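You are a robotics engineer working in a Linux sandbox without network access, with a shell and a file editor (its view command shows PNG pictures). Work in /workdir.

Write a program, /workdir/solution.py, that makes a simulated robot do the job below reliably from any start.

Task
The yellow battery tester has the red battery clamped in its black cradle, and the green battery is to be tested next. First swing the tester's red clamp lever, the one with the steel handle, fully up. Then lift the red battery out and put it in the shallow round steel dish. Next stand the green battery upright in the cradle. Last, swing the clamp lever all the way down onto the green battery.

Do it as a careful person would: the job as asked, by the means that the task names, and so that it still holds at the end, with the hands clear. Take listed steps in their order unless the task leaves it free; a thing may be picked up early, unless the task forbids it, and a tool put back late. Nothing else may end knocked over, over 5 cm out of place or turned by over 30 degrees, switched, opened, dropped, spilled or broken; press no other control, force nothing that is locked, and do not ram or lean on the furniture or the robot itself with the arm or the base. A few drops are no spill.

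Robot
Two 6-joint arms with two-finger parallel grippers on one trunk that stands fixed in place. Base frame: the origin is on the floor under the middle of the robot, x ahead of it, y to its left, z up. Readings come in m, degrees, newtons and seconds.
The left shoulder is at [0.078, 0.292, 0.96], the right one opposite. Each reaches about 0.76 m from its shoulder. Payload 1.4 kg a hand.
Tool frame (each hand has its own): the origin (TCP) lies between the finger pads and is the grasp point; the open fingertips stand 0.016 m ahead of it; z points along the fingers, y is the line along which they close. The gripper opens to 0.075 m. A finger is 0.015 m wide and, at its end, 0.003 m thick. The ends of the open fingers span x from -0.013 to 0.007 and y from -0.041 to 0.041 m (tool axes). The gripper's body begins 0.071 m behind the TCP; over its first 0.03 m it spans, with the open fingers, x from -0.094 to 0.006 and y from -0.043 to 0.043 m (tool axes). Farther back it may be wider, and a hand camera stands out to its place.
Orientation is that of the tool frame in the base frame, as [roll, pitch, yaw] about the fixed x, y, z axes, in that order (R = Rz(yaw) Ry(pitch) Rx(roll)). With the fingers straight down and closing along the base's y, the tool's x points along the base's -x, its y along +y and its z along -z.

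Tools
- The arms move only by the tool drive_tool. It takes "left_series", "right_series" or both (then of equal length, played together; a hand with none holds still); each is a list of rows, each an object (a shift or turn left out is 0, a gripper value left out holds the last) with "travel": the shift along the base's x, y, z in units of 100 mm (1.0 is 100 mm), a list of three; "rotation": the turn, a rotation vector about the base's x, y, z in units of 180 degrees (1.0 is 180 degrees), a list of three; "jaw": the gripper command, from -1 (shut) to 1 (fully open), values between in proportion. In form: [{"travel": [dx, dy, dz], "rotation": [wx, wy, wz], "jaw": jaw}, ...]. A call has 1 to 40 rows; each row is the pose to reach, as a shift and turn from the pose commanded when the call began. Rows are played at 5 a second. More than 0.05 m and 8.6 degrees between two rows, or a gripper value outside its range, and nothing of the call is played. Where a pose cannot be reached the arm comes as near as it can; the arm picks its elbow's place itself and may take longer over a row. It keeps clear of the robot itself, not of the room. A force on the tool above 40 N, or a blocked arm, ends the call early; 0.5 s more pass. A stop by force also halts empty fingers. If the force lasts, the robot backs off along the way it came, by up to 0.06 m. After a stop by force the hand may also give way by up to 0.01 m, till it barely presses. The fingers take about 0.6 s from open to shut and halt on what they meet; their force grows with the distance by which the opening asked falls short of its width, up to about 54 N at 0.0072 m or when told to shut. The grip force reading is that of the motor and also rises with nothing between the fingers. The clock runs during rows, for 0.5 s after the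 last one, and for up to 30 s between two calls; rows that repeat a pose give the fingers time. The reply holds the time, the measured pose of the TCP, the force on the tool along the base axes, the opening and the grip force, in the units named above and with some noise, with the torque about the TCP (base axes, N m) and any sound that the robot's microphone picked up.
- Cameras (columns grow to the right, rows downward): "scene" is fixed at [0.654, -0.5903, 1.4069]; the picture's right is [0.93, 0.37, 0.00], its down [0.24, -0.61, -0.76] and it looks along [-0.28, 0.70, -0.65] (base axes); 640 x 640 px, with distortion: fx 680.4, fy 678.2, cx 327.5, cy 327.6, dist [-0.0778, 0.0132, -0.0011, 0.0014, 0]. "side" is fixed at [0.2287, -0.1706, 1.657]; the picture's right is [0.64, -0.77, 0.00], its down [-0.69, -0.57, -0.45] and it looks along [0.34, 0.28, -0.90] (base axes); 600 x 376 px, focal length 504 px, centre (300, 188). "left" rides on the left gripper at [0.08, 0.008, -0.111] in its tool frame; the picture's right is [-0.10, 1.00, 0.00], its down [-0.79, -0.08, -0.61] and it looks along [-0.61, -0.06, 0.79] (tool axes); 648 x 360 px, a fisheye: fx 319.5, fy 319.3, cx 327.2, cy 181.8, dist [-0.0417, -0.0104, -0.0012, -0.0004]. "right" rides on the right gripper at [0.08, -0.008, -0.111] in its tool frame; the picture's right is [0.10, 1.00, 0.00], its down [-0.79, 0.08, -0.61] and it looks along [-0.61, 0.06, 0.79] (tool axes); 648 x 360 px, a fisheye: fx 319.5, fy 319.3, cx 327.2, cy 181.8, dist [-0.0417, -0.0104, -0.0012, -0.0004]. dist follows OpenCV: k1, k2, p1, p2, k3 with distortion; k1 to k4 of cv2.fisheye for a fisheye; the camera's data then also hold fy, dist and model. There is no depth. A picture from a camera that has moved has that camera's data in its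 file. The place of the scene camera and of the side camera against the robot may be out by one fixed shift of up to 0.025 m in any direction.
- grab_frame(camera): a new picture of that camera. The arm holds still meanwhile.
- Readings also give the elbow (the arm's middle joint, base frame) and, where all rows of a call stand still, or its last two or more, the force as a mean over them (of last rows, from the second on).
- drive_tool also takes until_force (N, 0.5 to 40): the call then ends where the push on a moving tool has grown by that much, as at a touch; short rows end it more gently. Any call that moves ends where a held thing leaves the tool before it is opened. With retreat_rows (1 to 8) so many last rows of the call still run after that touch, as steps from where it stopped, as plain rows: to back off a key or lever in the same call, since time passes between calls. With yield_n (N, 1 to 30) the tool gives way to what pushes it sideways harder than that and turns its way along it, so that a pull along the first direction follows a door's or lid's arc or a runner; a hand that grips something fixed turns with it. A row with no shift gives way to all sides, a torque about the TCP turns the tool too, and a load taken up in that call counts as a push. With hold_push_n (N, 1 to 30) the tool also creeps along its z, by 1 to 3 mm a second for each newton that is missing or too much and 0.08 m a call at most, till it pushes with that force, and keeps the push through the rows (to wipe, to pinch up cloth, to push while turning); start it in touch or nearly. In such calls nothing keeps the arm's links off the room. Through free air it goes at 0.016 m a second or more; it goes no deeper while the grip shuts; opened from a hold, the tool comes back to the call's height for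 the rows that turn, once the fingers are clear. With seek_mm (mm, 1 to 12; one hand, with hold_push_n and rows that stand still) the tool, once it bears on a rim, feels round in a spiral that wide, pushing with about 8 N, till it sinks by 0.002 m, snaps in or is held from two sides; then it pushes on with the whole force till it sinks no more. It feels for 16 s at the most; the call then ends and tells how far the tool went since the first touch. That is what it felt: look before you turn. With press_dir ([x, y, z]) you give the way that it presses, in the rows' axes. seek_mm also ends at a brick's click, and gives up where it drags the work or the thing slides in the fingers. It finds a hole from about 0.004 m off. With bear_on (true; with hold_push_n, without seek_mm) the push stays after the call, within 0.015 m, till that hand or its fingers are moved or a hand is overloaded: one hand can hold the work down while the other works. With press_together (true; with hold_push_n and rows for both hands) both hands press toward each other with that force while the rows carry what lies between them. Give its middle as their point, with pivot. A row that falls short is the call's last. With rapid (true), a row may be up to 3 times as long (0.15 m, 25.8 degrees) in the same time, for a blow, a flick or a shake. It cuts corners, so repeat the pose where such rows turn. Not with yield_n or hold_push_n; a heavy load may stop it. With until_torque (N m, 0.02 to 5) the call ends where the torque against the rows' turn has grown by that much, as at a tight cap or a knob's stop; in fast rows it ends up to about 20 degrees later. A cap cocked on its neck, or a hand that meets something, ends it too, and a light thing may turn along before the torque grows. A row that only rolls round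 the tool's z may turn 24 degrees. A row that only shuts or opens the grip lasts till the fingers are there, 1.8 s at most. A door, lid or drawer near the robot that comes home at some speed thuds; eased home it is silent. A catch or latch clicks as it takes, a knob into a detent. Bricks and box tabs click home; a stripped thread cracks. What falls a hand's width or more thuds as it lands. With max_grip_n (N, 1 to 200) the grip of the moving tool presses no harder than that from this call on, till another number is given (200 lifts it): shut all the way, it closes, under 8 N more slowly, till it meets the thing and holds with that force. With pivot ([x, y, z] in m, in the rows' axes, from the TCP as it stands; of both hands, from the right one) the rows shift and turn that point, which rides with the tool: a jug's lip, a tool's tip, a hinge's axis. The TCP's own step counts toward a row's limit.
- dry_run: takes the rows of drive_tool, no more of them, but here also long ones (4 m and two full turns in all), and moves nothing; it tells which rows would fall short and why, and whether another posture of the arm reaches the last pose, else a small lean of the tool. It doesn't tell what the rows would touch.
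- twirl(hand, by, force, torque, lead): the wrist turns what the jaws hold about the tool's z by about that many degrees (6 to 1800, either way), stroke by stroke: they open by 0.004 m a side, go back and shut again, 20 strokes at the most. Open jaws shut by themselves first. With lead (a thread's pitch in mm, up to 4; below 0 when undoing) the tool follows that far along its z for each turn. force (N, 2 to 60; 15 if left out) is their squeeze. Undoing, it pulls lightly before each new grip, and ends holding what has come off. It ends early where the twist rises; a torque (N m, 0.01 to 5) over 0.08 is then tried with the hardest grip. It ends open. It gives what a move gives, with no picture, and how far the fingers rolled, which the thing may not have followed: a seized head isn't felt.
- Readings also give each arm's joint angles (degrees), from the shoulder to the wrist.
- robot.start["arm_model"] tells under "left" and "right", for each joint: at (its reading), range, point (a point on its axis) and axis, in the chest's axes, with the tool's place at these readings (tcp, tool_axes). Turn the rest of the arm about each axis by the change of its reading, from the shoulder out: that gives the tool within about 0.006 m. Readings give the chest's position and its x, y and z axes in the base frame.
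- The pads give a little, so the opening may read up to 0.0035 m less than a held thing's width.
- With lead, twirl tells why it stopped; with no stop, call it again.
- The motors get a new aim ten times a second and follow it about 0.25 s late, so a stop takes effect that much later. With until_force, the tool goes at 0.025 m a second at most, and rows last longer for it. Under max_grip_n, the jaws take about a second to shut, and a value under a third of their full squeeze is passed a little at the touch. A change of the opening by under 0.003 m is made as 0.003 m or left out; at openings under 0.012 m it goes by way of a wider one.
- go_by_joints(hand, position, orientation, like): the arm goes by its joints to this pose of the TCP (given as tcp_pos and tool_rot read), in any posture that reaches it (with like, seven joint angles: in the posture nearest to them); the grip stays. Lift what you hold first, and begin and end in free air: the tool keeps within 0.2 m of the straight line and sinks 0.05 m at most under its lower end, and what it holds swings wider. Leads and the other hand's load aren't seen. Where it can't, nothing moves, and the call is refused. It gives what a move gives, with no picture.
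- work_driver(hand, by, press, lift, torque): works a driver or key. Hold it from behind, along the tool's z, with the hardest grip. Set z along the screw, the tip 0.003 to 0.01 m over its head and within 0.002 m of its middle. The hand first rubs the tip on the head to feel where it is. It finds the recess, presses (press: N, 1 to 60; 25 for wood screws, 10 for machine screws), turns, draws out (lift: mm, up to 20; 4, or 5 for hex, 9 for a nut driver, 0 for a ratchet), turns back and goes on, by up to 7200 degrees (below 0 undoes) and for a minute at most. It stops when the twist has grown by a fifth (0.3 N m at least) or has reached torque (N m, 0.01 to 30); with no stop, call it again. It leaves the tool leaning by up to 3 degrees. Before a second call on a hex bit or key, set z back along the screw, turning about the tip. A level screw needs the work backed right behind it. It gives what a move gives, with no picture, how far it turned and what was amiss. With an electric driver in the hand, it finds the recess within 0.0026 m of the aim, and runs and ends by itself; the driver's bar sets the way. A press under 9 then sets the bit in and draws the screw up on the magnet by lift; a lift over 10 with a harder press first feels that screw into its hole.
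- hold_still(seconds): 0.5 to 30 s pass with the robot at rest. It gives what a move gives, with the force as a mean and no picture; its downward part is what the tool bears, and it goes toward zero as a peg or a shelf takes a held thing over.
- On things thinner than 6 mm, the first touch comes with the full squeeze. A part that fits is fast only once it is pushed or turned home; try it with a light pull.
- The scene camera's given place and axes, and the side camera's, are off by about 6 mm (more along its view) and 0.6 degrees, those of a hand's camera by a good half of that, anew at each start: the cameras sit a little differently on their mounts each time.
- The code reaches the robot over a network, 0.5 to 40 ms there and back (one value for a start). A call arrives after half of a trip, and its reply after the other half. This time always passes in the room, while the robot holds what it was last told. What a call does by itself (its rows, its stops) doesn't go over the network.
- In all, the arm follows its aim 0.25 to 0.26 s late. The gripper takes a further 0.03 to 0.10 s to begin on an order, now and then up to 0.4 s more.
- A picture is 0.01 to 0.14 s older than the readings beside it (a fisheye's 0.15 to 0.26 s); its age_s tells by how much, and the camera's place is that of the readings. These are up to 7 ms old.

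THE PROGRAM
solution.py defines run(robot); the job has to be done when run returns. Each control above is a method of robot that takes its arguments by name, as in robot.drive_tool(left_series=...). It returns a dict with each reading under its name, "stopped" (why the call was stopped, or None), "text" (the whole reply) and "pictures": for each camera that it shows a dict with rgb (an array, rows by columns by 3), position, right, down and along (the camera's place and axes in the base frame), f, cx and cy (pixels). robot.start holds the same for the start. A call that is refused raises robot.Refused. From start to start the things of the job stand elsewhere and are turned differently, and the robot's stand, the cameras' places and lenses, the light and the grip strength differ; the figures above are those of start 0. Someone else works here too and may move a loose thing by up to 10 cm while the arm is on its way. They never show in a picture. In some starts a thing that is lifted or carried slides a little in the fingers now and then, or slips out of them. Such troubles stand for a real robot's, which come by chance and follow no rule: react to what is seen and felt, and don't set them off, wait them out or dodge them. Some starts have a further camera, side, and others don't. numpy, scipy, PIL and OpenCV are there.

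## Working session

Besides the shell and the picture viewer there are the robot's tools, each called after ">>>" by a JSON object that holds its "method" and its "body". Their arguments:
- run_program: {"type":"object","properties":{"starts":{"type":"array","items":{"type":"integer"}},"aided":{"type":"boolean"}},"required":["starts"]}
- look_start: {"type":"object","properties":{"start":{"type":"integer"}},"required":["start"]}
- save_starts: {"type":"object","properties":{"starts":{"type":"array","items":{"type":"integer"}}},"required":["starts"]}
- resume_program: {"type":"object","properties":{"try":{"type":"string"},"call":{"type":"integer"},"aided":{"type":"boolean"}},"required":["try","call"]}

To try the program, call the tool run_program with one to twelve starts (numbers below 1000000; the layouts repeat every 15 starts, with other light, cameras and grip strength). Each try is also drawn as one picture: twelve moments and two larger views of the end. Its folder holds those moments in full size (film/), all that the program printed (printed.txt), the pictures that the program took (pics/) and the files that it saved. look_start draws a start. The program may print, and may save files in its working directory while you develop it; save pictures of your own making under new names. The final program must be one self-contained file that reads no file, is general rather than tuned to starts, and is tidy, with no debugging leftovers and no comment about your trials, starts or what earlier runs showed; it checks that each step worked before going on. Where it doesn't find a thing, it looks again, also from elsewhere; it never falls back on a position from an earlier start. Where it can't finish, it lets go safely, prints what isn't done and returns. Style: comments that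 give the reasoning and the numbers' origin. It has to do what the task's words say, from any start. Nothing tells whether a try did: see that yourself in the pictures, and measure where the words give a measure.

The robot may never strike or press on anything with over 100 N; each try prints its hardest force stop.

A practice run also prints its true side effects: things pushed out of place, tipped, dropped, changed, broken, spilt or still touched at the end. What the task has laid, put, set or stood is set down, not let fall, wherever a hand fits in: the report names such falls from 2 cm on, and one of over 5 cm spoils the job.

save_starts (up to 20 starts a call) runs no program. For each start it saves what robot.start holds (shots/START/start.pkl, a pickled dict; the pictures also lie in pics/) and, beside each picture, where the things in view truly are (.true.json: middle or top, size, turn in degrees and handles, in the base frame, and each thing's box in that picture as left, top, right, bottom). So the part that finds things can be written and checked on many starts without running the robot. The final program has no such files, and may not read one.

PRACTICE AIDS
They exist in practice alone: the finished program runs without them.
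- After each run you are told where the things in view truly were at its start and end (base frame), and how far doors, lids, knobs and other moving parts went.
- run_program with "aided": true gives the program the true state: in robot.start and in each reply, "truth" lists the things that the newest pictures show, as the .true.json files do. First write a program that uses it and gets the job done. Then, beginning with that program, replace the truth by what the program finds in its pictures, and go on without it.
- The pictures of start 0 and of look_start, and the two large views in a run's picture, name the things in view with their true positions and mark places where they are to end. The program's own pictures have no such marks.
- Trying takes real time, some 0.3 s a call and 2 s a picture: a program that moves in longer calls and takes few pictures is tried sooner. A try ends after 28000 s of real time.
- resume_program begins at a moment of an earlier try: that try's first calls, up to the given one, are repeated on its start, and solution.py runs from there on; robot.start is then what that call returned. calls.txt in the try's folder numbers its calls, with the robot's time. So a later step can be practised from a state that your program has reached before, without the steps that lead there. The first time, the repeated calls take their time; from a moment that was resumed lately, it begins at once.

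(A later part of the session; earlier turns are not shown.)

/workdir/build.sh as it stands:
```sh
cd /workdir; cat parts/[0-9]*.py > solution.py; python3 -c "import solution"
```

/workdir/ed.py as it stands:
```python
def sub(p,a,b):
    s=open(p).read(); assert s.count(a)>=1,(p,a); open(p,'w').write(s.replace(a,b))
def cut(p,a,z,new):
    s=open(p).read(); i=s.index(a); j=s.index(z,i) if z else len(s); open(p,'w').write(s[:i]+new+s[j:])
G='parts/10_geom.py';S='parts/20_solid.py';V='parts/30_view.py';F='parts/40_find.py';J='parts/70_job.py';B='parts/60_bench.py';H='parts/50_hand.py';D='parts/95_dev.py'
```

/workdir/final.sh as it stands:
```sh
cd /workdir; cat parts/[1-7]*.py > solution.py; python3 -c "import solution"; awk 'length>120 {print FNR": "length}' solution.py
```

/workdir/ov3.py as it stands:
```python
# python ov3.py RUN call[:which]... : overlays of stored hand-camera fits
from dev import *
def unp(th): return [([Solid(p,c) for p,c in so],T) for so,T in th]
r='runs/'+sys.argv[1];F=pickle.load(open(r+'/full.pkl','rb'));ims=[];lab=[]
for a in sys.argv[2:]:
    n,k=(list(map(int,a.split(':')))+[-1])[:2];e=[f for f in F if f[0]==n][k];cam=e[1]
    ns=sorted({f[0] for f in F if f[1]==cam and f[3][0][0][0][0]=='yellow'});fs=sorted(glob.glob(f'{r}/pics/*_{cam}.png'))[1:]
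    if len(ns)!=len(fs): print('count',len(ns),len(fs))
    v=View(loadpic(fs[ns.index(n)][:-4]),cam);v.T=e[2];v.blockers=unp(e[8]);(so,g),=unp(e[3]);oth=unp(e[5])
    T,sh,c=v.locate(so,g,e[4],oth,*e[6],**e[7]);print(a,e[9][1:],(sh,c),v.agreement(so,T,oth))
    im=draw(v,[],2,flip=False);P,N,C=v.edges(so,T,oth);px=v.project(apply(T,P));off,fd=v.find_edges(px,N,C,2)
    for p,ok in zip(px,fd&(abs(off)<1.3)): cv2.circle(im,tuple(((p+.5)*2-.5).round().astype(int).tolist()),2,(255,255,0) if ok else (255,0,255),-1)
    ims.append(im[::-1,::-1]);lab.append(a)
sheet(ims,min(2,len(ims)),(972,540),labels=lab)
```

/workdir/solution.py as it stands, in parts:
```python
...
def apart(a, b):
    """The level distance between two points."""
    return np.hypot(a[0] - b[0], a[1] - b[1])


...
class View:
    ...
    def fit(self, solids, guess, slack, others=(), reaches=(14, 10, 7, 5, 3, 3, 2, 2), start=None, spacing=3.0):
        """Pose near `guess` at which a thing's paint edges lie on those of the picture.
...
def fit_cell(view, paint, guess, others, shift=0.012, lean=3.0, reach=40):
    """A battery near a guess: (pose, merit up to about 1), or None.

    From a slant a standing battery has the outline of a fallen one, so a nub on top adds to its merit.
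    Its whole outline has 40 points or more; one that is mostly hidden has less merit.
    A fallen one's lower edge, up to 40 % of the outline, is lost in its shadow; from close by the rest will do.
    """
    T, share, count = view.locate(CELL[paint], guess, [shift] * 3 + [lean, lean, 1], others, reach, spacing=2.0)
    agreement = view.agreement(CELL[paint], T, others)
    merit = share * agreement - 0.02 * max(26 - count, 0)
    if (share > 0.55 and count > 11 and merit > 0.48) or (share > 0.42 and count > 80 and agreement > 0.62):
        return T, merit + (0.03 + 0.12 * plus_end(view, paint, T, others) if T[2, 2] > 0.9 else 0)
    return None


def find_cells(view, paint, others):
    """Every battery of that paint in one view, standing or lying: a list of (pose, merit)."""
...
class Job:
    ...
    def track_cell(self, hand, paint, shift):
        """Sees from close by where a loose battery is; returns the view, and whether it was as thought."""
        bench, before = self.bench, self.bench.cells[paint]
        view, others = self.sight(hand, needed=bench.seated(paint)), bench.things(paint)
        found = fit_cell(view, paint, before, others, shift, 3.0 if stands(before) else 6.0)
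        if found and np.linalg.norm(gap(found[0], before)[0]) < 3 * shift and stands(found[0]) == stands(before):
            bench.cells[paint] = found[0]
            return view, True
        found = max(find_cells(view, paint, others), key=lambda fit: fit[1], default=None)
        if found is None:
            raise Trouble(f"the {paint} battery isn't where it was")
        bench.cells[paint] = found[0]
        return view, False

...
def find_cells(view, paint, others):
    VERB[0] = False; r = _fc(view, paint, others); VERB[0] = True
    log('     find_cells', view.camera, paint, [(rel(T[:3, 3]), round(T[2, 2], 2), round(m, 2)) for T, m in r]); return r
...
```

```bash
cd /workdir && awk '/^SURVEY 218/,/^SURVEY 229/' runs/033_start47/log.txt | cut -c1-230 | head -40; grep -h "grip chosen" runs/033_start47/log.txt
```

```text
SURVEY 218 tester [560.1 -38.  780. ] -1.2 lev 99.3 {'red': (array([ -83.5, -221.8,   33.9]), 3), 'green': (array([-94.6, 112.6,  16.4]), 90)} dish [ -90.5 -221.5    0. ] cpu 79
   TESTER off home [ 7.  -3.6] -1.0
## Step: stand the green battery in the cradle
 > find_plus ['green']
   220 t546 l move [-124.2   89.9   99.9] err [-0.9 -1.   2.5] [-0.3 -0.3  0.2] F [-0. -0.  2.] My 0.00 op 74.5 str 
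     221 left loc tester sh 1.00 n 230 d [-4.2 -3.3  0.2] [-2.6  1.9  0.5]  LEV 99.9 TES [0.576, -0.087, 0.826] -91.0 t0 B[0.468, -0.261, 0.814] t0 B[0.465, 0.073, 0.796] t90
     221 left loc green sh 1.00 n 129 d [ 0.3  1.2 -2.1] [-0.9  0.5  0.1] 
 grip chosen left ((45, 180),) cpu 90
   223 t573 l move [-70.4 158.7  60.6] err [ 0.4  0.3 -0. ] [ 0.1 -0.2 -0.1] F [-4. -1.  0.] My 0.01 op 74.5 str 
     224 left loc tester sh 0.72 n 98 d [-15.1 -12.   -1.6] [-1.5  9.5 -0.7]  LEV 99.9 TES [0.576, -0.087, 0.826] -91.0 t0 B[0.468, -0.261, 0.814] t0 B[0.465, 0.073, 0.796] t90
     224 left loc green sh 0.75 n 83 d [0.5 0.3 2.1] [ 2.2 -1.2  0.4] 
 > pick ['green']
   225 t576 l move [-80.9 140.   43.1] err [-0.5 -0.1  1.3] [ 0.2 -0.1  0. ] F [-3.  0.  1.] My -0.02 op 48.5 str 
     226 left loc tester sh 0.65 n 80 d [ 0.5 -2.1  2.7] [ 0.5  0.3 -0.3]  LEV 99.9 TES [0.576, -0.087, 0.826] -91.0 t0 B[0.468, -0.261, 0.814] t0 B[0.465, 0.073, 0.796] t90
     226 left loc green sh 0.54 n 68 d [-1.6 -2.6 -1.4] [-1.3  0.7  0.2] 
     find_cells left green [(array([ 114.8, -736.4,   16.5]), np.float64(0.03), np.float64(0.48))]
## Trouble: the green battery moved as the hand came near
 > withdraw []
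   228 t591 l move [-319.6  454.7  249.3] err [-0.   3.2 -0.7] [-0.2  0.4  0.3] F [-2. -0. -1.] My 0.01 op 48.5 str 
     229 scene loc tester sh 1.00 n 310 d [0.  0.  0.1] [ 0.  0. -0.]  LEV 99.9 B[0.468, -0.261, 0.814] t0 B[0.465, 0.073, 0.796] t90
     229 lever scene [99.26, 0.83]  LEV 99.9 B[0.468, -0.261, 0.814] t0 B[0.465, 0.073, 0.796] t90
     229 scene loc red sh 0.00 n 0 d [0. 0. 0.] [0. 0. 0.] 
     find_cells scene red [(array([ -85.1, -221.1,   32.2]), np.float64(1.0), np.float64(1.02))]
     229 scene loc red sh 1.00 n 93 d [ 0.1 -0.   0.1] [0.1 0.2 0. ] 
     229 scene loc green sh 0.00 n 0 d [0. 0. 0.] [0. 0. 0.] 
     find_cells scene green [(array([-98.7, 117.5,  11.7]), np.float64(-0.02), np.float64(0.82))]
     229 scene loc green sh 0.00 n 0 d [0. 0. 0.] [0. 0. 0.] 
     229 dish scene [ -90.5 -221.5    0. ] 0.69
SURVEY 229 tester [560.1 -38.  780. ] -1.2 lev 99.3 {'red': (array([ -83.5, -221.9,   33.9]), 3), 'green': (array([-94.1, 111.9,  16.9]), 91)} dish [ -90.5 -221.5    0. ] cpu 97
 grip chosen right ((50, np.float64(-2.367317467803929)),) cpu 22
 grip chosen left ((50, np.float64(-23.62404874751362)),) cpu 29
 grip chosen left ((50, np.float64(-23.85216699626038)),) cpu 35
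 grip chosen left ((45, 0),) cpu 62
 grip chosen left ((45, 180),) cpu 90
 grip chosen left ((45, -90),) cpu 104
 grip chosen right ((45, 0),) cpu 148
 grip chosen right ((-32, 0),) cpu 158
```

```bash
cd /workdir && python ov3.py 033_start47 224 226 224:0 226:0
```

```text
224 (0.7545454545454545, 83) (0.7545454545454545, 83) 0.7869209809264305
226 (0.544, 68) (0.544, 68) 0.7846122197078791
224:0 (0.7153284671532847, 98) (0.7153284671532847, 98) 0.7422116527942925
226:0 (0.6451612903225806, 80) (0.6451612903225806, 80) 0.7461587034308567
```

View /workdir/v/a.png

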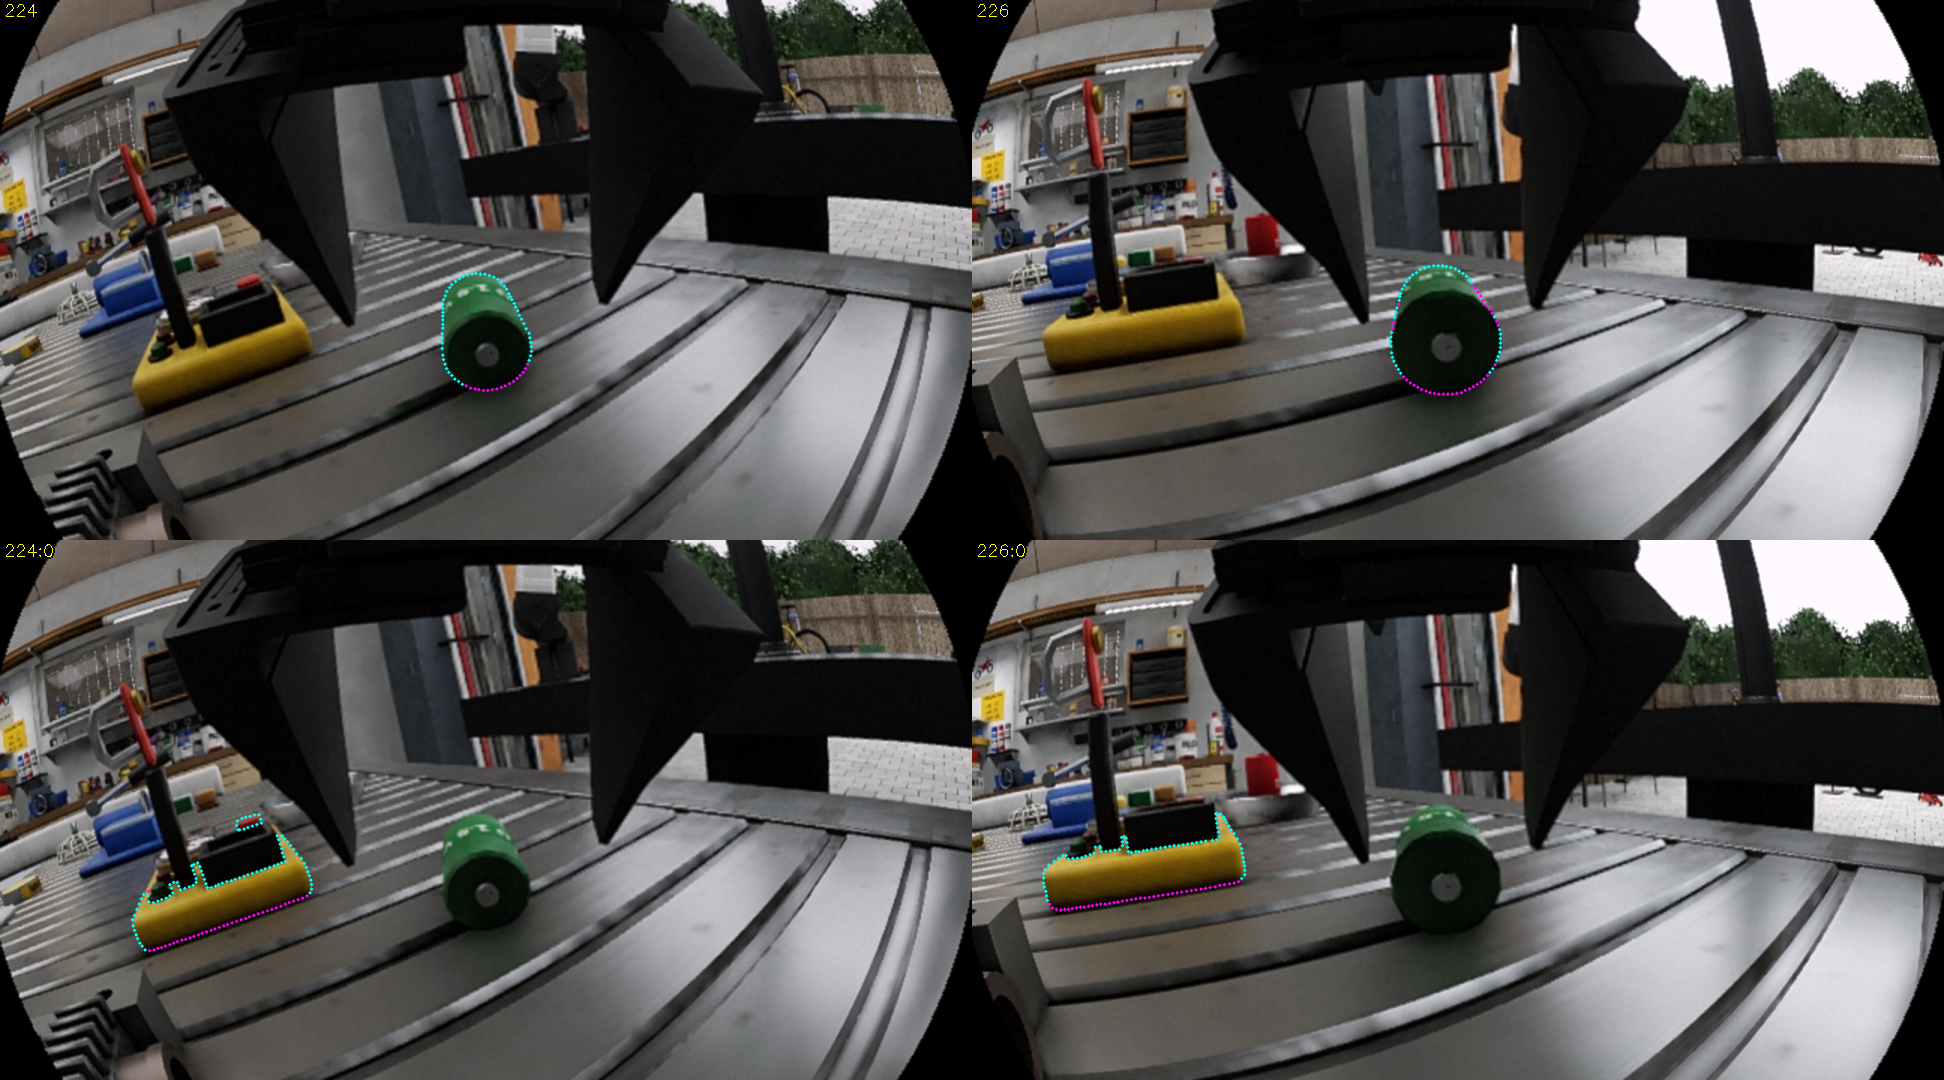

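```bash
cd /workdir && cat > p1.py <<'EOF'
from ed import *
sub(F, '''    A fallen one's lower edge, up to 40 % of the outline, is lost in its shadow; from close by the rest will do.
''', '''    A fallen one's lower edge, up to half of the outline, is lost in its shadow; from close by the rest will do.
''')
sub(F, '''    if (share > 0.55 and count > 11 and merit > 0.48) or (share > 0.42 and count > 80 and agreement > 0.62):
''', '''    close = count > 110 * share  # only a hand's camera sees an outline of that many points
    if (share > 0.55 and count > 11 and merit > 0.48) or (close and share > 0.42 and agreement > 0.62):
''')
sub(J, '''        found = max(find_cells(view, paint, others), key=lambda fit: fit[1], default=None)
''', '''        nearby = [fit for fit in find_cells(view, paint, others) if apart(fit[0][:3, 3], before[:3, 3]) < 0.15]
        found = max(nearby, key=lambda fit: fit[1], default=None)  # someone may have moved it by 0.1 m
''')
EOF
python p1.py && sh build.sh && python t_surv.py 0 20 2>&1 | tail -25; sh final.sh; diff solution.py old/v7/solution.py
```

```text
0 ('scene',) ['HANDS'] yaw -0.3 lev 0.7 red True green None False dish 2 [True, True] [ 0.65 -0.59  1.41]
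6 ('scene',) ['HANDS'] yaw -0.2 lev 1.5 red True green 1 0 dish None [True, True] [ 0.6 -0.6  1.4]
16 ('scene',) ['HANDS'] yaw -0.2 lev 1.0 red True green 3 0 dish None [True, True] [ 0.31 -0.77  1.77]
end
554d553
<     A fallen one's lower edge, up to half of the outline, is lost in its shadow; from close by the rest will do.
557,560c556,557
<     agreement = view.agreement(CELL[paint], T, others)
<     merit = share * agreement - 0.02 * max(26 - count, 0)
<     close = count > 110 * share  # only a hand's camera sees an outline of that many points
<     if (share > 0.55 and count > 11 and merit > 0.48) or (close and share > 0.42 and agreement > 0.62):
---
>     merit = share * view.agreement(CELL[paint], T, others) - 0.02 * max(26 - count, 0)
>     if share > 0.55 and count > 11 and merit > 0.48:  # a fallen one's lower edge is lost in its shadow
1077d1073
<         self.misses = []  # (hand, pose) of grips that were begun but got no hold of a battery
1628,1633c1624
<                     yield ease * 0.4 ** self.missed(hand, T), hand, grip, inv(T) @ cell
< 
<     def missed(self, hand, T):
<         """How often a hand has failed with much the same grip; that makes another one the better choice."""
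<         gaps = [gap(T, P) for tried, P in self.misses if tried is hand]
<         return sum(np.linalg.norm(shift) < 0.02 and np.linalg.norm(by) < np.radians(12) for shift, by in gaps)
---
>                     yield ease, hand, grip, inv(T) @ cell
1692,1693c1683
<         nearby = [fit for fit in find_cells(view, paint, others) if apart(fit[0][:3, 3], before[:3, 3]) < 0.15]
<         found = max(nearby, key=lambda fit: fit[1], default=None)  # someone may have moved it by 0.1 m
---
>         found = max(find_cells(view, paint, others), key=lambda fit: fit[1], default=None)
1744d1733
<         self.misses.append((hand, target()))
1752d1740
<         self.misses.pop()
```

>>> {"method": "run_program", "body": {"starts": [225,226,227,228,229,230,231,232,233,234,235,236]}}

```text
start 225: the program ran to its end; ended at 542 s after 250 calls; force stops 0; side effects: none; picture: runs/034_start225/film.png
truly, at the start (base frame, m): battery tester contact arm middle [0.609, 0.074, 0.884], turned to 1.2 degrees (shut 0.0, open 100.0); torch battery middle [0.6, 0.074, 0.837], turned -90.0 degrees; steel parts dish middle [0.511, -0.183, 0.793], turned -167.0 degrees; torch battery middle [0.601, 0.168, 0.81], turned -99.0 degrees; battery tester cradle top [0.6, 0.074, 0.807], turned -90.0 degrees; battery tester test button middle [0.587, -0.01, 0.811], slid to -0.0 (shut 0.0, open 0.005); battery tester middle [0.621, 0.03, 0.826], turned -90.0 degrees
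truly, at the end (base frame, m): battery tester contact arm middle [0.616, 0.079, 0.884], turned to 1.2 degrees (shut 0.0, open 100.0); torch battery middle [0.528, -0.18, 0.814], turned -95.0 degrees; steel parts dish middle [0.511, -0.183, 0.793], turned -167.0 degrees; torch battery middle [0.609, 0.079, 0.837], turned -78.0 degrees; battery tester cradle top [0.607, 0.079, 0.807], turned -91.0 degrees; combination spanner middle [0.61, 0.395, 0.783], turned -90.0 degrees
truly, parts that move: battery tester contact arm turns from 0 (shut) to 100 (open) degrees: 1.2 at the start, 0.6 to 100 on the way, 1.2 at the end; battery tester test button slides from 0 (shut) to 5 (open) mm: -0 at the start, -0 to -0 on the way, -0 at the end; bearing packer lid turns from 0 (shut) to 100 (open) degrees: -0 at the start, -0 to -0 on the way, -0 at the end; bearing packer lever turns from 0 (shut) to 14 (open) degrees: -0 at the start, -0 to -0 on the way, -0 at the end
Step: swing the lever up
Step: swing the lever up
Step: put the red battery in the dish
Step: stand the green battery in the cradle
Step: swing the lever down
Step: swing the lever down
Done: the red battery is in the dish, and the green one is clamped in the cradle.

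start 226: the program ran to its end; ended at 395 s after 178 calls; force stops 0; side effects: none; picture: runs/034_start226/film.png
truly, at the start (base frame, m): battery tester contact arm middle [0.509, 0.143, 0.884], turned to 1.2 degrees (shut 0.0, open 100.0); torch battery middle [0.499, 0.143, 0.837], turned -90.0 degrees; steel parts dish middle [0.368, -0.18, 0.793], turned 6.0 degrees; torch battery middle [0.356, 0.291, 0.81], turned 57.0 degrees; battery tester cradle top [0.5, 0.143, 0.807], turned -90.0 degrees; dry ball bearing middle [0.55, -0.138, 0.787], turned -90.0 degrees; bearing packer lever middle [0.648, -0.343, 0.876], turned to -0.0 degrees (shut 0.0, open 14.0); bearing packer lid middle [0.646, -0.243, 0.827], turned to -0.0 degrees (shut 0.0, open 100.0); sanding block middle [0.54, -0.53, 0.797], turned -90.0 degrees; bearing packer middle [0.67, -0.288, 0.809], turned -90.0 degrees; battery tester test button middle [0.487, 0.059, 0.811], slid to -0.0 (shut 0.0, open 0.005); polishing pad middle [0.65, -0.53, 0.794]; battery tester middle [0.521, 0.099, 0.826], turned -90.0 degrees; new spark plug middle [0.61, 0.307, 0.829], turned -90.0 degrees; combination spanner middle [0.51, 0.464, 0.783], turned -90.0 degrees; old spark plug middle [0.61, 0.397, 0.829], turned -90.0 degrees
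truly, at the end (base frame, m): battery tester contact arm middle [0.511, 0.146, 0.884], turned to 1.2 degrees (shut 0.0, open 100.0); torch battery middle [0.373, -0.181, 0.814], turned -147.0 degrees; steel parts dish middle [0.368, -0.18, 0.793], turned 6.0 degrees; torch battery middle [0.504, 0.144, 0.837], turned 17.0 degrees; battery tester cradle top [0.502, 0.146, 0.807], turned -90.0 degrees; combination spanner middle [0.51, 0.464, 0.783], turned -90.0 degrees; sanding block middle [0.54, -0.53, 0.797], turned -90.0 degrees; old spark plug middle [0.61, 0.397, 0.829], turned -90.0 degrees; new spark plug middle [0.61, 0.307, 0.829], turned -90.0 degrees; bearing packer lever middle [0.648, -0.343, 0.876], turned to -0.0 degrees (shut 0.0, open 14.0); cylinder head middle [0.61, 0.352, 0.799], turned -90.0 degrees; socket middle [0.63, 0.51, 0.797], turned -90.0 degrees
truly, parts that move: battery tester contact arm turns from 0 (shut) to 100 (open) degrees: 1.2 at the start, 0.8 to 100 on the way, 1.2 at the end; bearing packer lever turns from 0 (shut) to 14 (open) degrees: -0 at the start, -0 to -0 on the way, -0 at the end; bearing packer lid turns from 0 (shut) to 100 (open) degrees: -0 at the start, -0 to -0 on the way, -0 at the end; battery tester test button slides from 0 (shut) to 5 (open) mm: -0 at the start, -0 to -0 on the way, -0 at the end
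Step: swing the lever up
Step: swing the lever up
Step: put the red battery in the dish
Step: stand the green battery in the cradle
Step: swing the lever down
Done: the red battery is in the dish, and the green one is clamped in the cradle.

start 227: the program ran to its end; ended at 547 s after 251 calls; force stops 0; side effects: none; picture: runs/034_start227/film.png
truly, at the start (base frame, m): battery tester contact arm middle [0.559, -0.039, 0.884], turned to 1.2 degrees (shut 0.0, open 100.0); torch battery middle [0.549, -0.039, 0.837], turned -90.0 degrees; steel parts dish middle [0.46, -0.26, 0.793], turned -90.0 degrees; torch battery middle [0.55, 0.08, 0.81], turned -90.0 degrees; battery tester cradle top [0.549, -0.039, 0.807], turned -90.0 degrees; battery tester test button middle [0.537, -0.123, 0.811], slid to -0.0 (shut 0.0, open 0.005); battery tester middle [0.57, -0.083, 0.826], turned -90.0 degrees; dry ball bearing middle [0.6, -0.32, 0.787], turned -90.0 degrees; combination spanner middle [0.56, 0.282, 0.783], turned -90.0 degrees
truly, at the end (base frame, m): battery tester contact arm middle [0.556, -0.028, 0.884], turned to 1.2 degrees (shut 0.0, open 100.0); torch battery middle [0.463, -0.262, 0.814], turned -84.0 degrees; steel parts dish middle [0.46, -0.26, 0.793], turned -90.0 degrees; torch battery middle [0.549, -0.026, 0.837], turned -129.0 degrees; battery tester cradle top [0.547, -0.028, 0.807], turned -89.0 degrees; combination spanner middle [0.56, 0.282, 0.783], turned -90.0 degrees
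truly, parts that move: battery tester contact arm turns from 0 (shut) to 100 (open) degrees: 1.2 at the start, 0.9 to 100 on the way, 1.2 at the end; battery tester test button slides from 0 (shut) to 5 (open) mm: -0 at the start, -0 to -0 on the way, -0 at the end; bearing packer lid turns from 0 (shut) to 100 (open) degrees: -0 at the start, -0 to -0 on the way, -0 at the end; bearing packer lever turns from 0 (shut) to 14 (open) degrees: -0 at the start, -0 to -0 on the way, -0 at the end
Step: swing the lever up
Step: swing the lever up
Step: put the red battery in the dish
Step: stand the green battery in the cradle
Step: swing the lever down
Done: the red battery is in the dish, and the green one is clamped in the cradle.

start 228: the program ran to its end; ended at 530 s after 248 calls; force stops 0; side effects: none; picture: runs/034_start228/film.png
truly, at the start (base frame, m): battery tester contact arm middle [0.559, 0.011, 0.884], turned to 1.2 degrees (shut 0.0, open 100.0); torch battery middle [0.549, 0.011, 0.837], turned -90.0 degrees; steel parts dish middle [0.46, -0.21, 0.793], turned -90.0 degrees; torch battery middle [0.55, 0.13, 0.81], turned -90.0 degrees; battery tester cradle top [0.549, 0.011, 0.807], turned -90.0 degrees; battery tester test button middle [0.537, -0.073, 0.811], slid to -0.0 (shut 0.0, open 0.005); battery tester middle [0.57, -0.033, 0.826], turned -90.0 degrees; dry ball bearing middle [0.6, -0.27, 0.787], turned -90.0 degrees; combination spanner middle [0.56, 0.332, 0.783], turned -90.0 degrees; new spark plug middle [0.66, 0.175, 0.829], turned -90.0 degrees; old spark plug middle [0.66, 0.265, 0.829], turned -90.0 degrees; cylinder head middle [0.66, 0.22, 0.799], turned -90.0 degrees
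truly, at the end (base frame, m): battery tester contact arm middle [0.55, 0.019, 0.884], turned to 1.2 degrees (shut 0.0, open 100.0); torch battery middle [0.462, -0.214, 0.814], turned -142.0 degrees; steel parts dish middle [0.46, -0.21, 0.793], turned -90.0 degrees; torch battery middle [0.544, 0.019, 0.837], turned -98.0 degrees; battery tester cradle top [0.541, 0.019, 0.807], turned -90.0 degrees; combination spanner middle [0.56, 0.332, 0.783], turned -90.0 degrees; dry ball bearing middle [0.6, -0.27, 0.787], turned -90.0 degrees
truly, parts that move: battery tester contact arm turns from 0 (shut) to 100 (open) degrees: 1.2 at the start, 0.9 to 100 on the way, 1.2 at the end; battery tester test button slides from 0 (shut) to 5 (open) mm: -0 at the start, -0 to -0 on the way, -0 at the end; bearing packer lid turns from 0 (shut) to 100 (open) degrees: -0 at the start, -0 to -0 on the way, -0 at the end; bearing packer lever turns from 0 (shut) to 14 (open) degrees: -0 at the start, -0 to -0 on the way, -0 at the end
Step: swing the lever up
Step: swing the lever up
Step: put the red battery in the dish
Trouble: the red battery left the fingers
Step: put the red battery in the dish
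Step: stand the green battery in the cradle
Trouble: the green battery left the fingers
Step: stand the green battery in the cradle
Step: swing the lever down
Done: the red battery is in the dish, and the green one is clamped in the cradle.

start 229: the program ran to its end; ended at 458 s after 190 calls; force stops 0; side effects: none; picture: runs/034_start229/film.png
truly, at the start (base frame, m): battery tester contact arm middle [0.509, 0.154, 0.884], turned to 1.2 degrees (shut 0.0, open 100.0); torch battery middle [0.499, 0.154, 0.837], turned -90.0 degrees; steel parts dish middle [0.313, -0.014, 0.793], turned 157.0 degrees; torch battery middle [0.466, 0.301, 0.81], turned -177.0 degrees; battery tester cradle top [0.5, 0.154, 0.807], turned -90.0 degrees; dry ball bearing middle [0.55, -0.127, 0.787], turned -90.0 degrees; bearing packer lever middle [0.648, -0.332, 0.876], turned to -0.0 degrees (shut 0.0, open 14.0); bearing packer lid middle [0.646, -0.232, 0.827], turned to -0.0 degrees (shut 0.0, open 100.0); sanding block middle [0.54, -0.53, 0.797], turned -90.0 degrees; bearing packer middle [0.67, -0.277, 0.809], turned -90.0 degrees; battery tester test button middle [0.487, 0.07, 0.811], slid to -0.0 (shut 0.0, open 0.005); polishing pad middle [0.65, -0.53, 0.794]; battery tester middle [0.521, 0.11, 0.826], turned -90.0 degrees; new spark plug middle [0.61, 0.318, 0.829], turned -90.0 degrees; combination spanner middle [0.51, 0.475, 0.783], turned -90.0 degrees; old spark plug middle [0.61, 0.408, 0.829], turned -90.0 degrees
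truly, at the end (base frame, m): battery tester contact arm middle [0.508, 0.153, 0.884], turned to 1.2 degrees (shut 0.0, open 100.0); torch battery middle [0.312, -0.015, 0.814], turned -154.0 degrees; steel parts dish middle [0.313, -0.014, 0.793], turned 157.0 degrees; torch battery middle [0.501, 0.151, 0.837], turned -164.0 degrees; battery tester cradle top [0.499, 0.153, 0.807], turned -90.0 degrees; sanding block middle [0.54, -0.53, 0.797], turned -90.0 degrees; bearing packer lever middle [0.648, -0.332, 0.876], turned to -0.0 degrees (shut 0.0, open 14.0)
truly, parts that move: battery tester contact arm turns from 0 (shut) to 100 (open) degrees: 1.2 at the start, 1 to 100 on the way, 1.2 at the end; bearing packer lever turns from 0 (shut) to 14 (open) degrees: -0 at the start, -0 to -0 on the way, -0 at the end; bearing packer lid turns from 0 (shut) to 100 (open) degrees: -0 at the start, -0 to -0 on the way, -0 at the end; battery tester test button slides from 0 (shut) to 5 (open) mm: -0 at the start, -0 to -0 on the way, -0 at the end; crane pump lever turns from 0 (shut) to 40 (open) degrees: -0 at the start, -0 to -0 on the way, -0 at the end
Step: swing the lever up
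Step: swing the lever up
Step: put the red battery in the dish
Step: stand the green battery in the cradle
Step: swing the lever down
Done: the red battery is in the dish, and the green one is clamped in the cradle.

start 230: the program ran to its end; ended at 392 s after 173 calls; force stops 0; side effects: none; picture: runs/034_start230/film.png
truly, at the start (base frame, m): battery tester contact arm middle [0.559, 0.102, 0.884], turned to 1.1 degrees (shut 0.0, open 100.0); torch battery middle [0.549, 0.102, 0.837], turned -90.0 degrees; steel parts dish middle [0.375, -0.169, 0.793], turned 133.0 degrees; torch battery middle [0.472, 0.188, 0.81], turned 32.0 degrees; battery tester cradle top [0.55, 0.102, 0.807], turned -90.0 degrees; dry ball bearing middle [0.6, -0.179, 0.787], turned -90.0 degrees; bearing packer lid middle [0.696, -0.284, 0.827], turned to -0.0 degrees (shut 0.0, open 100.0); bearing packer lever middle [0.698, -0.384, 0.876], turned to -0.0 degrees (shut 0.0, open 14.0); bearing packer middle [0.72, -0.329, 0.809], turned -90.0 degrees; battery tester test button middle [0.537, 0.018, 0.811], slid to -0.0 (shut 0.0, open 0.005); sanding block middle [0.59, -0.58, 0.797], turned -90.0 degrees; battery tester middle [0.57, 0.058, 0.826], turned -90.0 degrees; polishing pad middle [0.7, -0.58, 0.794]; new spark plug middle [0.66, 0.266, 0.829], turned -90.0 degrees; combination spanner middle [0.56, 0.423, 0.783], turned -90.0 degrees
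truly, at the end (base frame, m): battery tester contact arm middle [0.562, 0.104, 0.884], turned to 1.2 degrees (shut 0.0, open 100.0); torch battery middle [0.379, -0.167, 0.814], turned -149.0 degrees; steel parts dish middle [0.375, -0.169, 0.793], turned 133.0 degrees; torch battery middle [0.555, 0.104, 0.837], turned 24.0 degrees; battery tester cradle top [0.553, 0.104, 0.807], turned -91.0 degrees; combination spanner middle [0.56, 0.423, 0.783], turned -90.0 degrees; sanding block middle [0.59, -0.58, 0.797], turned -90.0 degrees
truly, parts that move: battery tester contact arm turns from 0 (shut) to 100 (open) degrees: 1.1 at the start, 0.9 to 100 on the way, 1.2 at the end; bearing packer lid turns from 0 (shut) to 100 (open) degrees: -0 at the start, -0 to -0 on the way, -0 at the end; bearing packer lever turns from 0 (shut) to 14 (open) degrees: -0 at the start, -0 to -0 on the way, -0 at the end; battery tester test button slides from 0 (shut) to 5 (open) mm: -0 at the start, -0 to -0 on the way, -0 at the end
Step: swing the lever up
Step: swing the lever up
Step: put the red battery in the dish
Step: stand the green battery in the cradle
Step: swing the lever down
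Done: the red battery is in the dish, and the green one is clamped in the cradle.

start 231: the program ran to its end; ended at 382 s after 164 calls; force stops 0; side effects: none; picture: runs/034_start231/film.png
truly, at the start (base frame, m): battery tester contact arm middle [0.459, 0.118, 0.884], turned to 1.1 degrees (shut 0.0, open 100.0); torch battery middle [0.449, 0.118, 0.837], turned -90.0 degrees; steel parts dish middle [0.287, -0.153, 0.793], turned 179.0 degrees; torch battery middle [0.376, 0.11, 0.81], turned 9.0 degrees; battery tester cradle top [0.45, 0.118, 0.807], turned -90.0 degrees; battery tester test button middle [0.437, 0.034, 0.811], slid to -0.0 (shut 0.0, open 0.005); battery tester middle [0.471, 0.074, 0.826], turned -90.0 degrees; dry ball bearing middle [0.5, -0.163, 0.787], turned -90.0 degrees; new spark plug middle [0.56, 0.282, 0.829], turned -90.0 degrees; cylinder head middle [0.56, 0.327, 0.799], turned -90.0 degrees; old spark plug middle [0.56, 0.372, 0.829], turned -90.0 degrees; combination spanner middle [0.46, 0.439, 0.783], turned -90.0 degrees; bearing packer lid middle [0.596, -0.268, 0.827], turned to -0.0 degrees (shut 0.0, open 100.0)
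truly, at the end (base frame, m): battery tester contact arm middle [0.467, 0.116, 0.884], turned to 1.2 degrees (shut 0.0, open 100.0); torch battery middle [0.292, -0.146, 0.814], turned -144.0 degrees; steel parts dish middle [0.287, -0.153, 0.793], turned 179.0 degrees; torch battery middle [0.46, 0.115, 0.837], turned 75.0 degrees; battery tester cradle top [0.458, 0.116, 0.807], turned -90.0 degrees; combination spanner middle [0.46, 0.439, 0.783], turned -90.0 degrees; sanding block middle [0.49, -0.58, 0.797], turned -90.0 degrees; old spark plug middle [0.56, 0.372, 0.829], turned -90.0 degrees; bearing packer lever middle [0.598, -0.368, 0.876], turned to -0.0 degrees (shut 0.0, open 14.0); new spark plug middle [0.56, 0.282, 0.829], turned -90.0 degrees; cylinder head middle [0.56, 0.327, 0.799], turned -90.0 degrees; socket middle [0.58, 0.46, 0.797], turned -90.0 degrees; bearing packer lid middle [0.596, -0.268, 0.827], turned to -0.0 degrees (shut 0.0, open 100.0); dry ball bearing middle [0.5, -0.163, 0.787], turned -90.0 degrees; bearing packer middle [0.62, -0.313, 0.809], turned -90.0 degrees
truly, parts that move: battery tester contact arm turns from 0 (shut) to 100 (open) degrees: 1.1 at the start, 0.8 to 100 on the way, 1.2 at the end; battery tester test button slides from 0 (shut) to 5 (open) mm: -0 at the start, -0 to -0 on the way, -0 at the end; bearing packer lid turns from 0 (shut) to 100 (open) degrees: -0 at the start, -0 to -0 on the way, -0 at the end; bearing packer lever turns from 0 (shut) to 14 (open) degrees: -0 at the start, -0 to -0 on the way, -0 at the end
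Step: swing the lever up
Step: swing the lever up
Step: put the red battery in the dish
Step: stand the green battery in the cradle
Step: swing the lever down
Done: the red battery is in the dish, and the green one is clamped in the cradle.

start 232: the program ran to its end; ended at 385 s after 175 calls; force stops 0; side effects: none; picture: runs/034_start232/film.png
truly, at the start (base frame, m): battery tester contact arm middle [0.509, 0.038, 0.884], turned to 1.2 degrees (shut 0.0, open 100.0); torch battery middle [0.5, 0.038, 0.837], turned -90.0 degrees; steel parts dish middle [0.366, -0.067, 0.793], turned -122.0 degrees; torch battery middle [0.46, 0.234, 0.81], turned 9.0 degrees; battery tester cradle top [0.5, 0.038, 0.807], turned -90.0 degrees; battery tester test button middle [0.487, -0.046, 0.811], slid to -0.0 (shut 0.0, open 0.005); battery tester middle [0.521, -0.006, 0.826], turned -90.0 degrees; dry ball bearing middle [0.55, -0.243, 0.787], turned -90.0 degrees; new spark plug middle [0.61, 0.202, 0.829], turned -90.0 degrees; combination spanner middle [0.51, 0.359, 0.783], turned -90.0 degrees; cylinder head middle [0.61, 0.247, 0.799], turned -90.0 degrees; old spark plug middle [0.61, 0.292, 0.829], turned -90.0 degrees
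truly, at the end (base frame, m): battery tester contact arm middle [0.516, 0.038, 0.884], turned to 1.2 degrees (shut 0.0, open 100.0); torch battery middle [0.376, -0.07, 0.814], turned -140.0 degrees; steel parts dish middle [0.366, -0.067, 0.793], turned -122.0 degrees; torch battery middle [0.509, 0.038, 0.837], turned -13.0 degrees; battery tester cradle top [0.507, 0.038, 0.807], turned -91.0 degrees; combination spanner middle [0.51, 0.359, 0.783], turned -90.0 degrees; sanding block middle [0.54, -0.63, 0.797], turned -90.0 degrees; old spark plug middle [0.61, 0.292, 0.829], turned -90.0 degrees; bearing packer lever middle [0.648, -0.448, 0.876], turned to -0.0 degrees (shut 0.0, open 14.0); dry ball bearing middle [0.55, -0.243, 0.787], turned -90.0 degrees; socket middle [0.63, 0.41, 0.797], turned -90.0 degrees
truly, parts that move: battery tester contact arm turns from 0 (shut) to 100 (open) degrees: 1.2 at the start, 0.8 to 100 on the way, 1.2 at the end; battery tester test button slides from 0 (shut) to 5 (open) mm: -0 at the start, -0 to -0 on the way, -0 at the end; bearing packer lever turns from 0 (shut) to 14 (open) degrees: -0 at the start, -0 to -0 on the way, -0 at the end; bearing packer lid turns from 0 (shut) to 100 (open) degrees: -0 at the start, -0 to -0 on the way, -0 at the end
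Step: swing the lever up
Step: swing the lever up
Step: put the red battery in the dish
Step: stand the green battery in the cradle
Step: swing the lever down
Done: the red battery is in the dish, and the green one is clamped in the cradle.

start 233: the program ran to its end; ended at 385 s after 175 calls; force stops 0; side effects: none; picture: runs/034_start233/film.png
truly, at the start (base frame, m): battery tester contact arm middle [0.509, 0.092, 0.884], turned to 1.2 degrees (shut 0.0, open 100.0); torch battery middle [0.499, 0.092, 0.837], turned -90.0 degrees; steel parts dish middle [0.348, -0.19, 0.793], turned 23.0 degrees; torch battery middle [0.427, 0.165, 0.81], turned 105.0 degrees; battery tester cradle top [0.5, 0.092, 0.807], turned -90.0 degrees; battery tester test button middle [0.487, 0.008, 0.811], slid to -0.0 (shut 0.0, open 0.005); battery tester middle [0.521, 0.048, 0.826], turned -90.0 degrees; dry ball bearing middle [0.55, -0.19, 0.787], turned -90.0 degrees; new spark plug middle [0.61, 0.255, 0.829], turned -90.0 degrees; combination spanner middle [0.51, 0.412, 0.783], turned -90.0 degrees; cylinder head middle [0.61, 0.3, 0.799], turned -90.0 degrees; old spark plug middle [0.61, 0.345, 0.829], turned -90.0 degrees
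truly, at the end (base frame, m): battery tester contact arm middle [0.507, 0.095, 0.884], turned to 1.2 degrees (shut 0.0, open 100.0); torch battery middle [0.354, -0.194, 0.814], turned -148.0 degrees; steel parts dish middle [0.348, -0.19, 0.793], turned 23.0 degrees; torch battery middle [0.5, 0.094, 0.837], turned 119.0 degrees; battery tester cradle top [0.498, 0.095, 0.807], turned -90.0 degrees; combination spanner middle [0.51, 0.412, 0.783], turned -90.0 degrees; sanding block middle [0.54, -0.58, 0.797], turned -90.0 degrees; old spark plug middle [0.61, 0.345, 0.829], turned -90.0 degrees; bearing packer lever middle [0.648, -0.395, 0.876], turned to -0.0 degrees (shut 0.0, open 14.0); socket middle [0.63, 0.46, 0.797], turned -90.0 degrees; cylinder head middle [0.61, 0.3, 0.799], turned -90.0 degrees; new spark plug middle [0.61, 0.255, 0.829], turned -90.0 degrees; dry ball bearing middle [0.55, -0.19, 0.787], turned -90.0 degrees; bearing packer lid middle [0.646, -0.295, 0.827], turned to -0.0 degrees (shut 0.0, open 100.0)
truly, parts that move: battery tester contact arm turns from 0 (shut) to 100 (open) degrees: 1.2 at the start, 1.1 to 100 on the way, 1.2 at the end; battery tester test button slides from 0 (shut) to 5 (open) mm: -0 at the start, -0 to -0 on the way, -0 at the end; bearing packer lever turns from 0 (shut) to 14 (open) degrees: -0 at the start, -0 to -0 on the way, -0 at the end; bearing packer lid turns from 0 (shut) to 100 (open) degrees: -0 at the start, -0 to -0 on the way, -0 at the end
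Step: swing the lever up
Step: swing the lever up
Step: put the red battery in the dish
Step: stand the green battery in the cradle
Step: swing the lever down
Done: the red battery is in the dish, and the green one is clamped in the cradle.

start 234: the program ran to its end; ended at 424 s after 194 calls; force stops 0; side effects: none; picture: runs/034_start234/film.png
truly, at the start (base frame, m): battery tester contact arm middle [0.559, 0.161, 0.884], turned to 1.2 degrees (shut 0.0, open 100.0); torch battery middle [0.549, 0.161, 0.837], turned -90.0 degrees; steel parts dish middle [0.46, -0.06, 0.793], turned -90.0 degrees; torch battery middle [0.55, 0.28, 0.81], turned -90.0 degrees; battery tester cradle top [0.549, 0.161, 0.807], turned -90.0 degrees; sanding block middle [0.59, -0.48, 0.797], turned -90.0 degrees; dry ball bearing middle [0.6, -0.12, 0.787], turned -90.0 degrees; bearing packer lever middle [0.698, -0.325, 0.876], turned to -0.0 degrees (shut 0.0, open 14.0); bearing packer lid middle [0.696, -0.225, 0.827], turned to -0.0 degrees (shut 0.0, open 100.0); bearing packer middle [0.72, -0.27, 0.809], turned -90.0 degrees; battery tester test button middle [0.537, 0.077, 0.811], slid to -0.0 (shut 0.0, open 0.005); polishing pad middle [0.7, -0.48, 0.794]; battery tester middle [0.57, 0.117, 0.826], turned -90.0 degrees; new spark plug middle [0.66, 0.325, 0.829], turned -90.0 degrees; scouring pad middle [0.65, -0.59, 0.795]; combination spanner middle [0.56, 0.482, 0.783], turned -90.0 degrees
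truly, at the end (base frame, m): battery tester contact arm middle [0.558, 0.166, 0.884], turned to 1.2 degrees (shut 0.0, open 100.0); torch battery middle [0.468, -0.061, 0.814], turned -132.0 degrees; steel parts dish middle [0.46, -0.06, 0.793], turned -90.0 degrees; torch battery middle [0.551, 0.166, 0.837], turned -39.0 degrees; battery tester cradle top [0.549, 0.166, 0.807], turned -89.0 degrees; combination spanner middle [0.56, 0.482, 0.783], turned -90.0 degrees; sanding block middle [0.59, -0.48, 0.797], turned -90.0 degrees; old spark plug middle [0.66, 0.415, 0.829], turned -90.0 degrees
truly, parts that move: battery tester contact arm turns from 0 (shut) to 100 (open) degrees: 1.2 at the start, 0.9 to 100 on the way, 1.2 at the end; bearing packer lever turns from 0 (shut) to 14 (open) degrees: -0 at the start, -0 to -0 on the way, -0 at the end; bearing packer lid turns from 0 (shut) to 100 (open) degrees: -0 at the start, -0 to -0 on the way, -0 at the end; battery tester test button slides from 0 (shut) to 5 (open) mm: -0 at the start, -0 to -0 on the way, -0 at the end
Step: swing the lever up
Step: swing the lever up
Step: put the red battery in the dish
Step: stand the green battery in the cradle
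Step: swing the lever down
Done: the red battery is in the dish, and the green one is clamped in the cradle.

start 235: the program ran to its end; ended at 394 s after 190 calls; force stops 0; side effects: none; picture: runs/034_start235/film.png
truly, at the start (base frame, m): battery tester contact arm middle [0.509, 0.178, 0.884], turned to 1.1 degrees (shut 0.0, open 100.0); torch battery middle [0.499, 0.178, 0.837], turned -90.0 degrees; steel parts dish middle [0.294, -0.092, 0.793], turned 12.0 degrees; torch battery middle [0.47, 0.325, 0.81], turned -173.0 degrees; battery tester cradle top [0.5, 0.178, 0.807], turned -90.0 degrees; bearing packer lever middle [0.648, -0.308, 0.876], turned to -0.0 degrees (shut 0.0, open 14.0); dry ball bearing middle [0.55, -0.103, 0.787], turned -90.0 degrees; bearing packer lid middle [0.646, -0.208, 0.827], turned to -0.0 degrees (shut 0.0, open 100.0); sanding block middle [0.54, -0.53, 0.797], turned -90.0 degrees; bearing packer middle [0.67, -0.253, 0.809], turned -90.0 degrees; battery tester test button middle [0.487, 0.094, 0.811], slid to -0.0 (shut 0.0, open 0.005); battery tester middle [0.521, 0.134, 0.826], turned -90.0 degrees; polishing pad middle [0.65, -0.53, 0.794]; new spark plug middle [0.61, 0.342, 0.829], turned -90.0 degrees; scouring pad middle [0.6, -0.64, 0.795]; cylinder head middle [0.61, 0.387, 0.799], turned -90.0 degrees
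truly, at the end (base frame, m): battery tester contact arm middle [0.508, 0.183, 0.884], turned to 1.2 degrees (shut 0.0, open 100.0); torch battery middle [0.294, -0.088, 0.814], turned -165.0 degrees; steel parts dish middle [0.294, -0.092, 0.793], turned 12.0 degrees; torch battery middle [0.5, 0.183, 0.837], turned -159.0 degrees; battery tester cradle top [0.499, 0.183, 0.807], turned -90.0 degrees; combination spanner middle [0.51, 0.499, 0.783], turned -90.0 degrees; sanding block middle [0.54, -0.53, 0.797], turned -90.0 degrees; old spark plug middle [0.61, 0.432, 0.829], turned -90.0 degrees; new spark plug middle [0.61, 0.342, 0.829], turned -90.0 degrees; cylinder head middle [0.61, 0.387, 0.799], turned -90.0 degrees
truly, parts that move: battery tester contact arm turns from 0 (shut) to 100 (open) degrees: 1.1 at the start, 0.9 to 100 on the way, 1.2 at the end; bearing packer lever turns from 0 (shut) to 14 (open) degrees: -0 at the start, -0 to -0 on the way, -0 at the end; bearing packer lid turns from 0 (shut) to 100 (open) degrees: -0 at the start, -0 to -0 on the way, -0 at the end; battery tester test button slides from 0 (shut) to 5 (open) mm: -0 at the start, -0 to -0 on the way, -0 at the end
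Step: swing the lever up
Step: swing the lever up
Step: put the red battery in the dish
Step: stand the green battery in the cradle
Step: swing the lever down
Done: the red battery is in the dish, and the green one is clamped in the cradle.

start 236: the program ran to its end; ended at 396 s after 182 calls; force stops 0; side effects: none; picture: runs/034_start236/film.png
truly, at the start (base frame, m): battery tester contact arm middle [0.509, 0.061, 0.884], turned to 1.2 degrees (shut 0.0, open 100.0); torch battery middle [0.499, 0.061, 0.837], turned -90.0 degrees; steel parts dish middle [0.41, -0.16, 0.793], turned -90.0 degrees; torch battery middle [0.5, 0.18, 0.81], turned -90.0 degrees; battery tester cradle top [0.499, 0.061, 0.807], turned -90.0 degrees; dry ball bearing middle [0.55, -0.22, 0.787], turned -90.0 degrees; bearing packer lid middle [0.646, -0.325, 0.827], turned to -0.0 degrees (shut 0.0, open 100.0); bearing packer lever middle [0.648, -0.425, 0.876], turned to -0.0 degrees (shut 0.0, open 14.0); bearing packer middle [0.67, -0.37, 0.809], turned -90.0 degrees; battery tester test button middle [0.487, -0.023, 0.811], slid to -0.0 (shut 0.0, open 0.005); sanding block middle [0.54, -0.58, 0.797], turned -90.0 degrees; battery tester middle [0.52, 0.017, 0.826], turned -90.0 degrees; polishing pad middle [0.65, -0.58, 0.794]; new spark plug middle [0.61, 0.225, 0.829], turned -90.0 degrees; combination spanner middle [0.51, 0.382, 0.783], turned -90.0 degrees; scouring pad middle [0.6, -0.69, 0.795]
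truly, at the end (base frame, m): battery tester contact arm middle [0.51, 0.064, 0.884], turned to 1.2 degrees (shut 0.0, open 100.0); torch battery middle [0.413, -0.164, 0.814], turned -144.0 degrees; steel parts dish middle [0.41, -0.16, 0.793], turned -90.0 degrees; torch battery middle [0.503, 0.063, 0.837], turned -71.0 degrees; battery tester cradle top [0.5, 0.064, 0.807], turned -90.0 degrees; combination spanner middle [0.51, 0.382, 0.783], turned -90.0 degrees; sanding block middle [0.54, -0.58, 0.797], turned -90.0 degrees; bearing packer lever middle [0.648, -0.425, 0.876], turned to -0.0 degrees (shut 0.0, open 14.0); old spark plug middle [0.61, 0.315, 0.829], turned -90.0 degrees; dry ball bearing middle [0.55, -0.22, 0.787], turned -90.0 degrees; socket middle [0.63, 0.46, 0.797], turned -90.0 degrees; bearing packer lid middle [0.646, -0.325, 0.827], turned to -0.0 degrees (shut 0.0, open 100.0); cylinder head middle [0.61, 0.27, 0.799], turned -90.0 degrees
truly, parts that move: battery tester contact arm turns from 0 (shut) to 100 (open) degrees: 1.2 at the start, 0.9 to 100 on the way, 1.2 at the end; bearing packer lid turns from 0 (shut) to 100 (open) degrees: -0 at the start, -0 to -0 on the way, -0 at the end; bearing packer lever turns from 0 (shut) to 14 (open) degrees: -0 at the start, -0 to -0 on the way, -0 at the end; battery tester test button slides from 0 (shut) to 5 (open) mm: -0 at the start, -0 to -0 on the way, -0 at the end
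Step: swing the lever up
Step: swing the lever up
Step: put the red battery in the dish
Step: stand the green battery in the cradle
Step: swing the lever down
Done: the red battery is in the dish, and the green one is clamped in the cradle.
```

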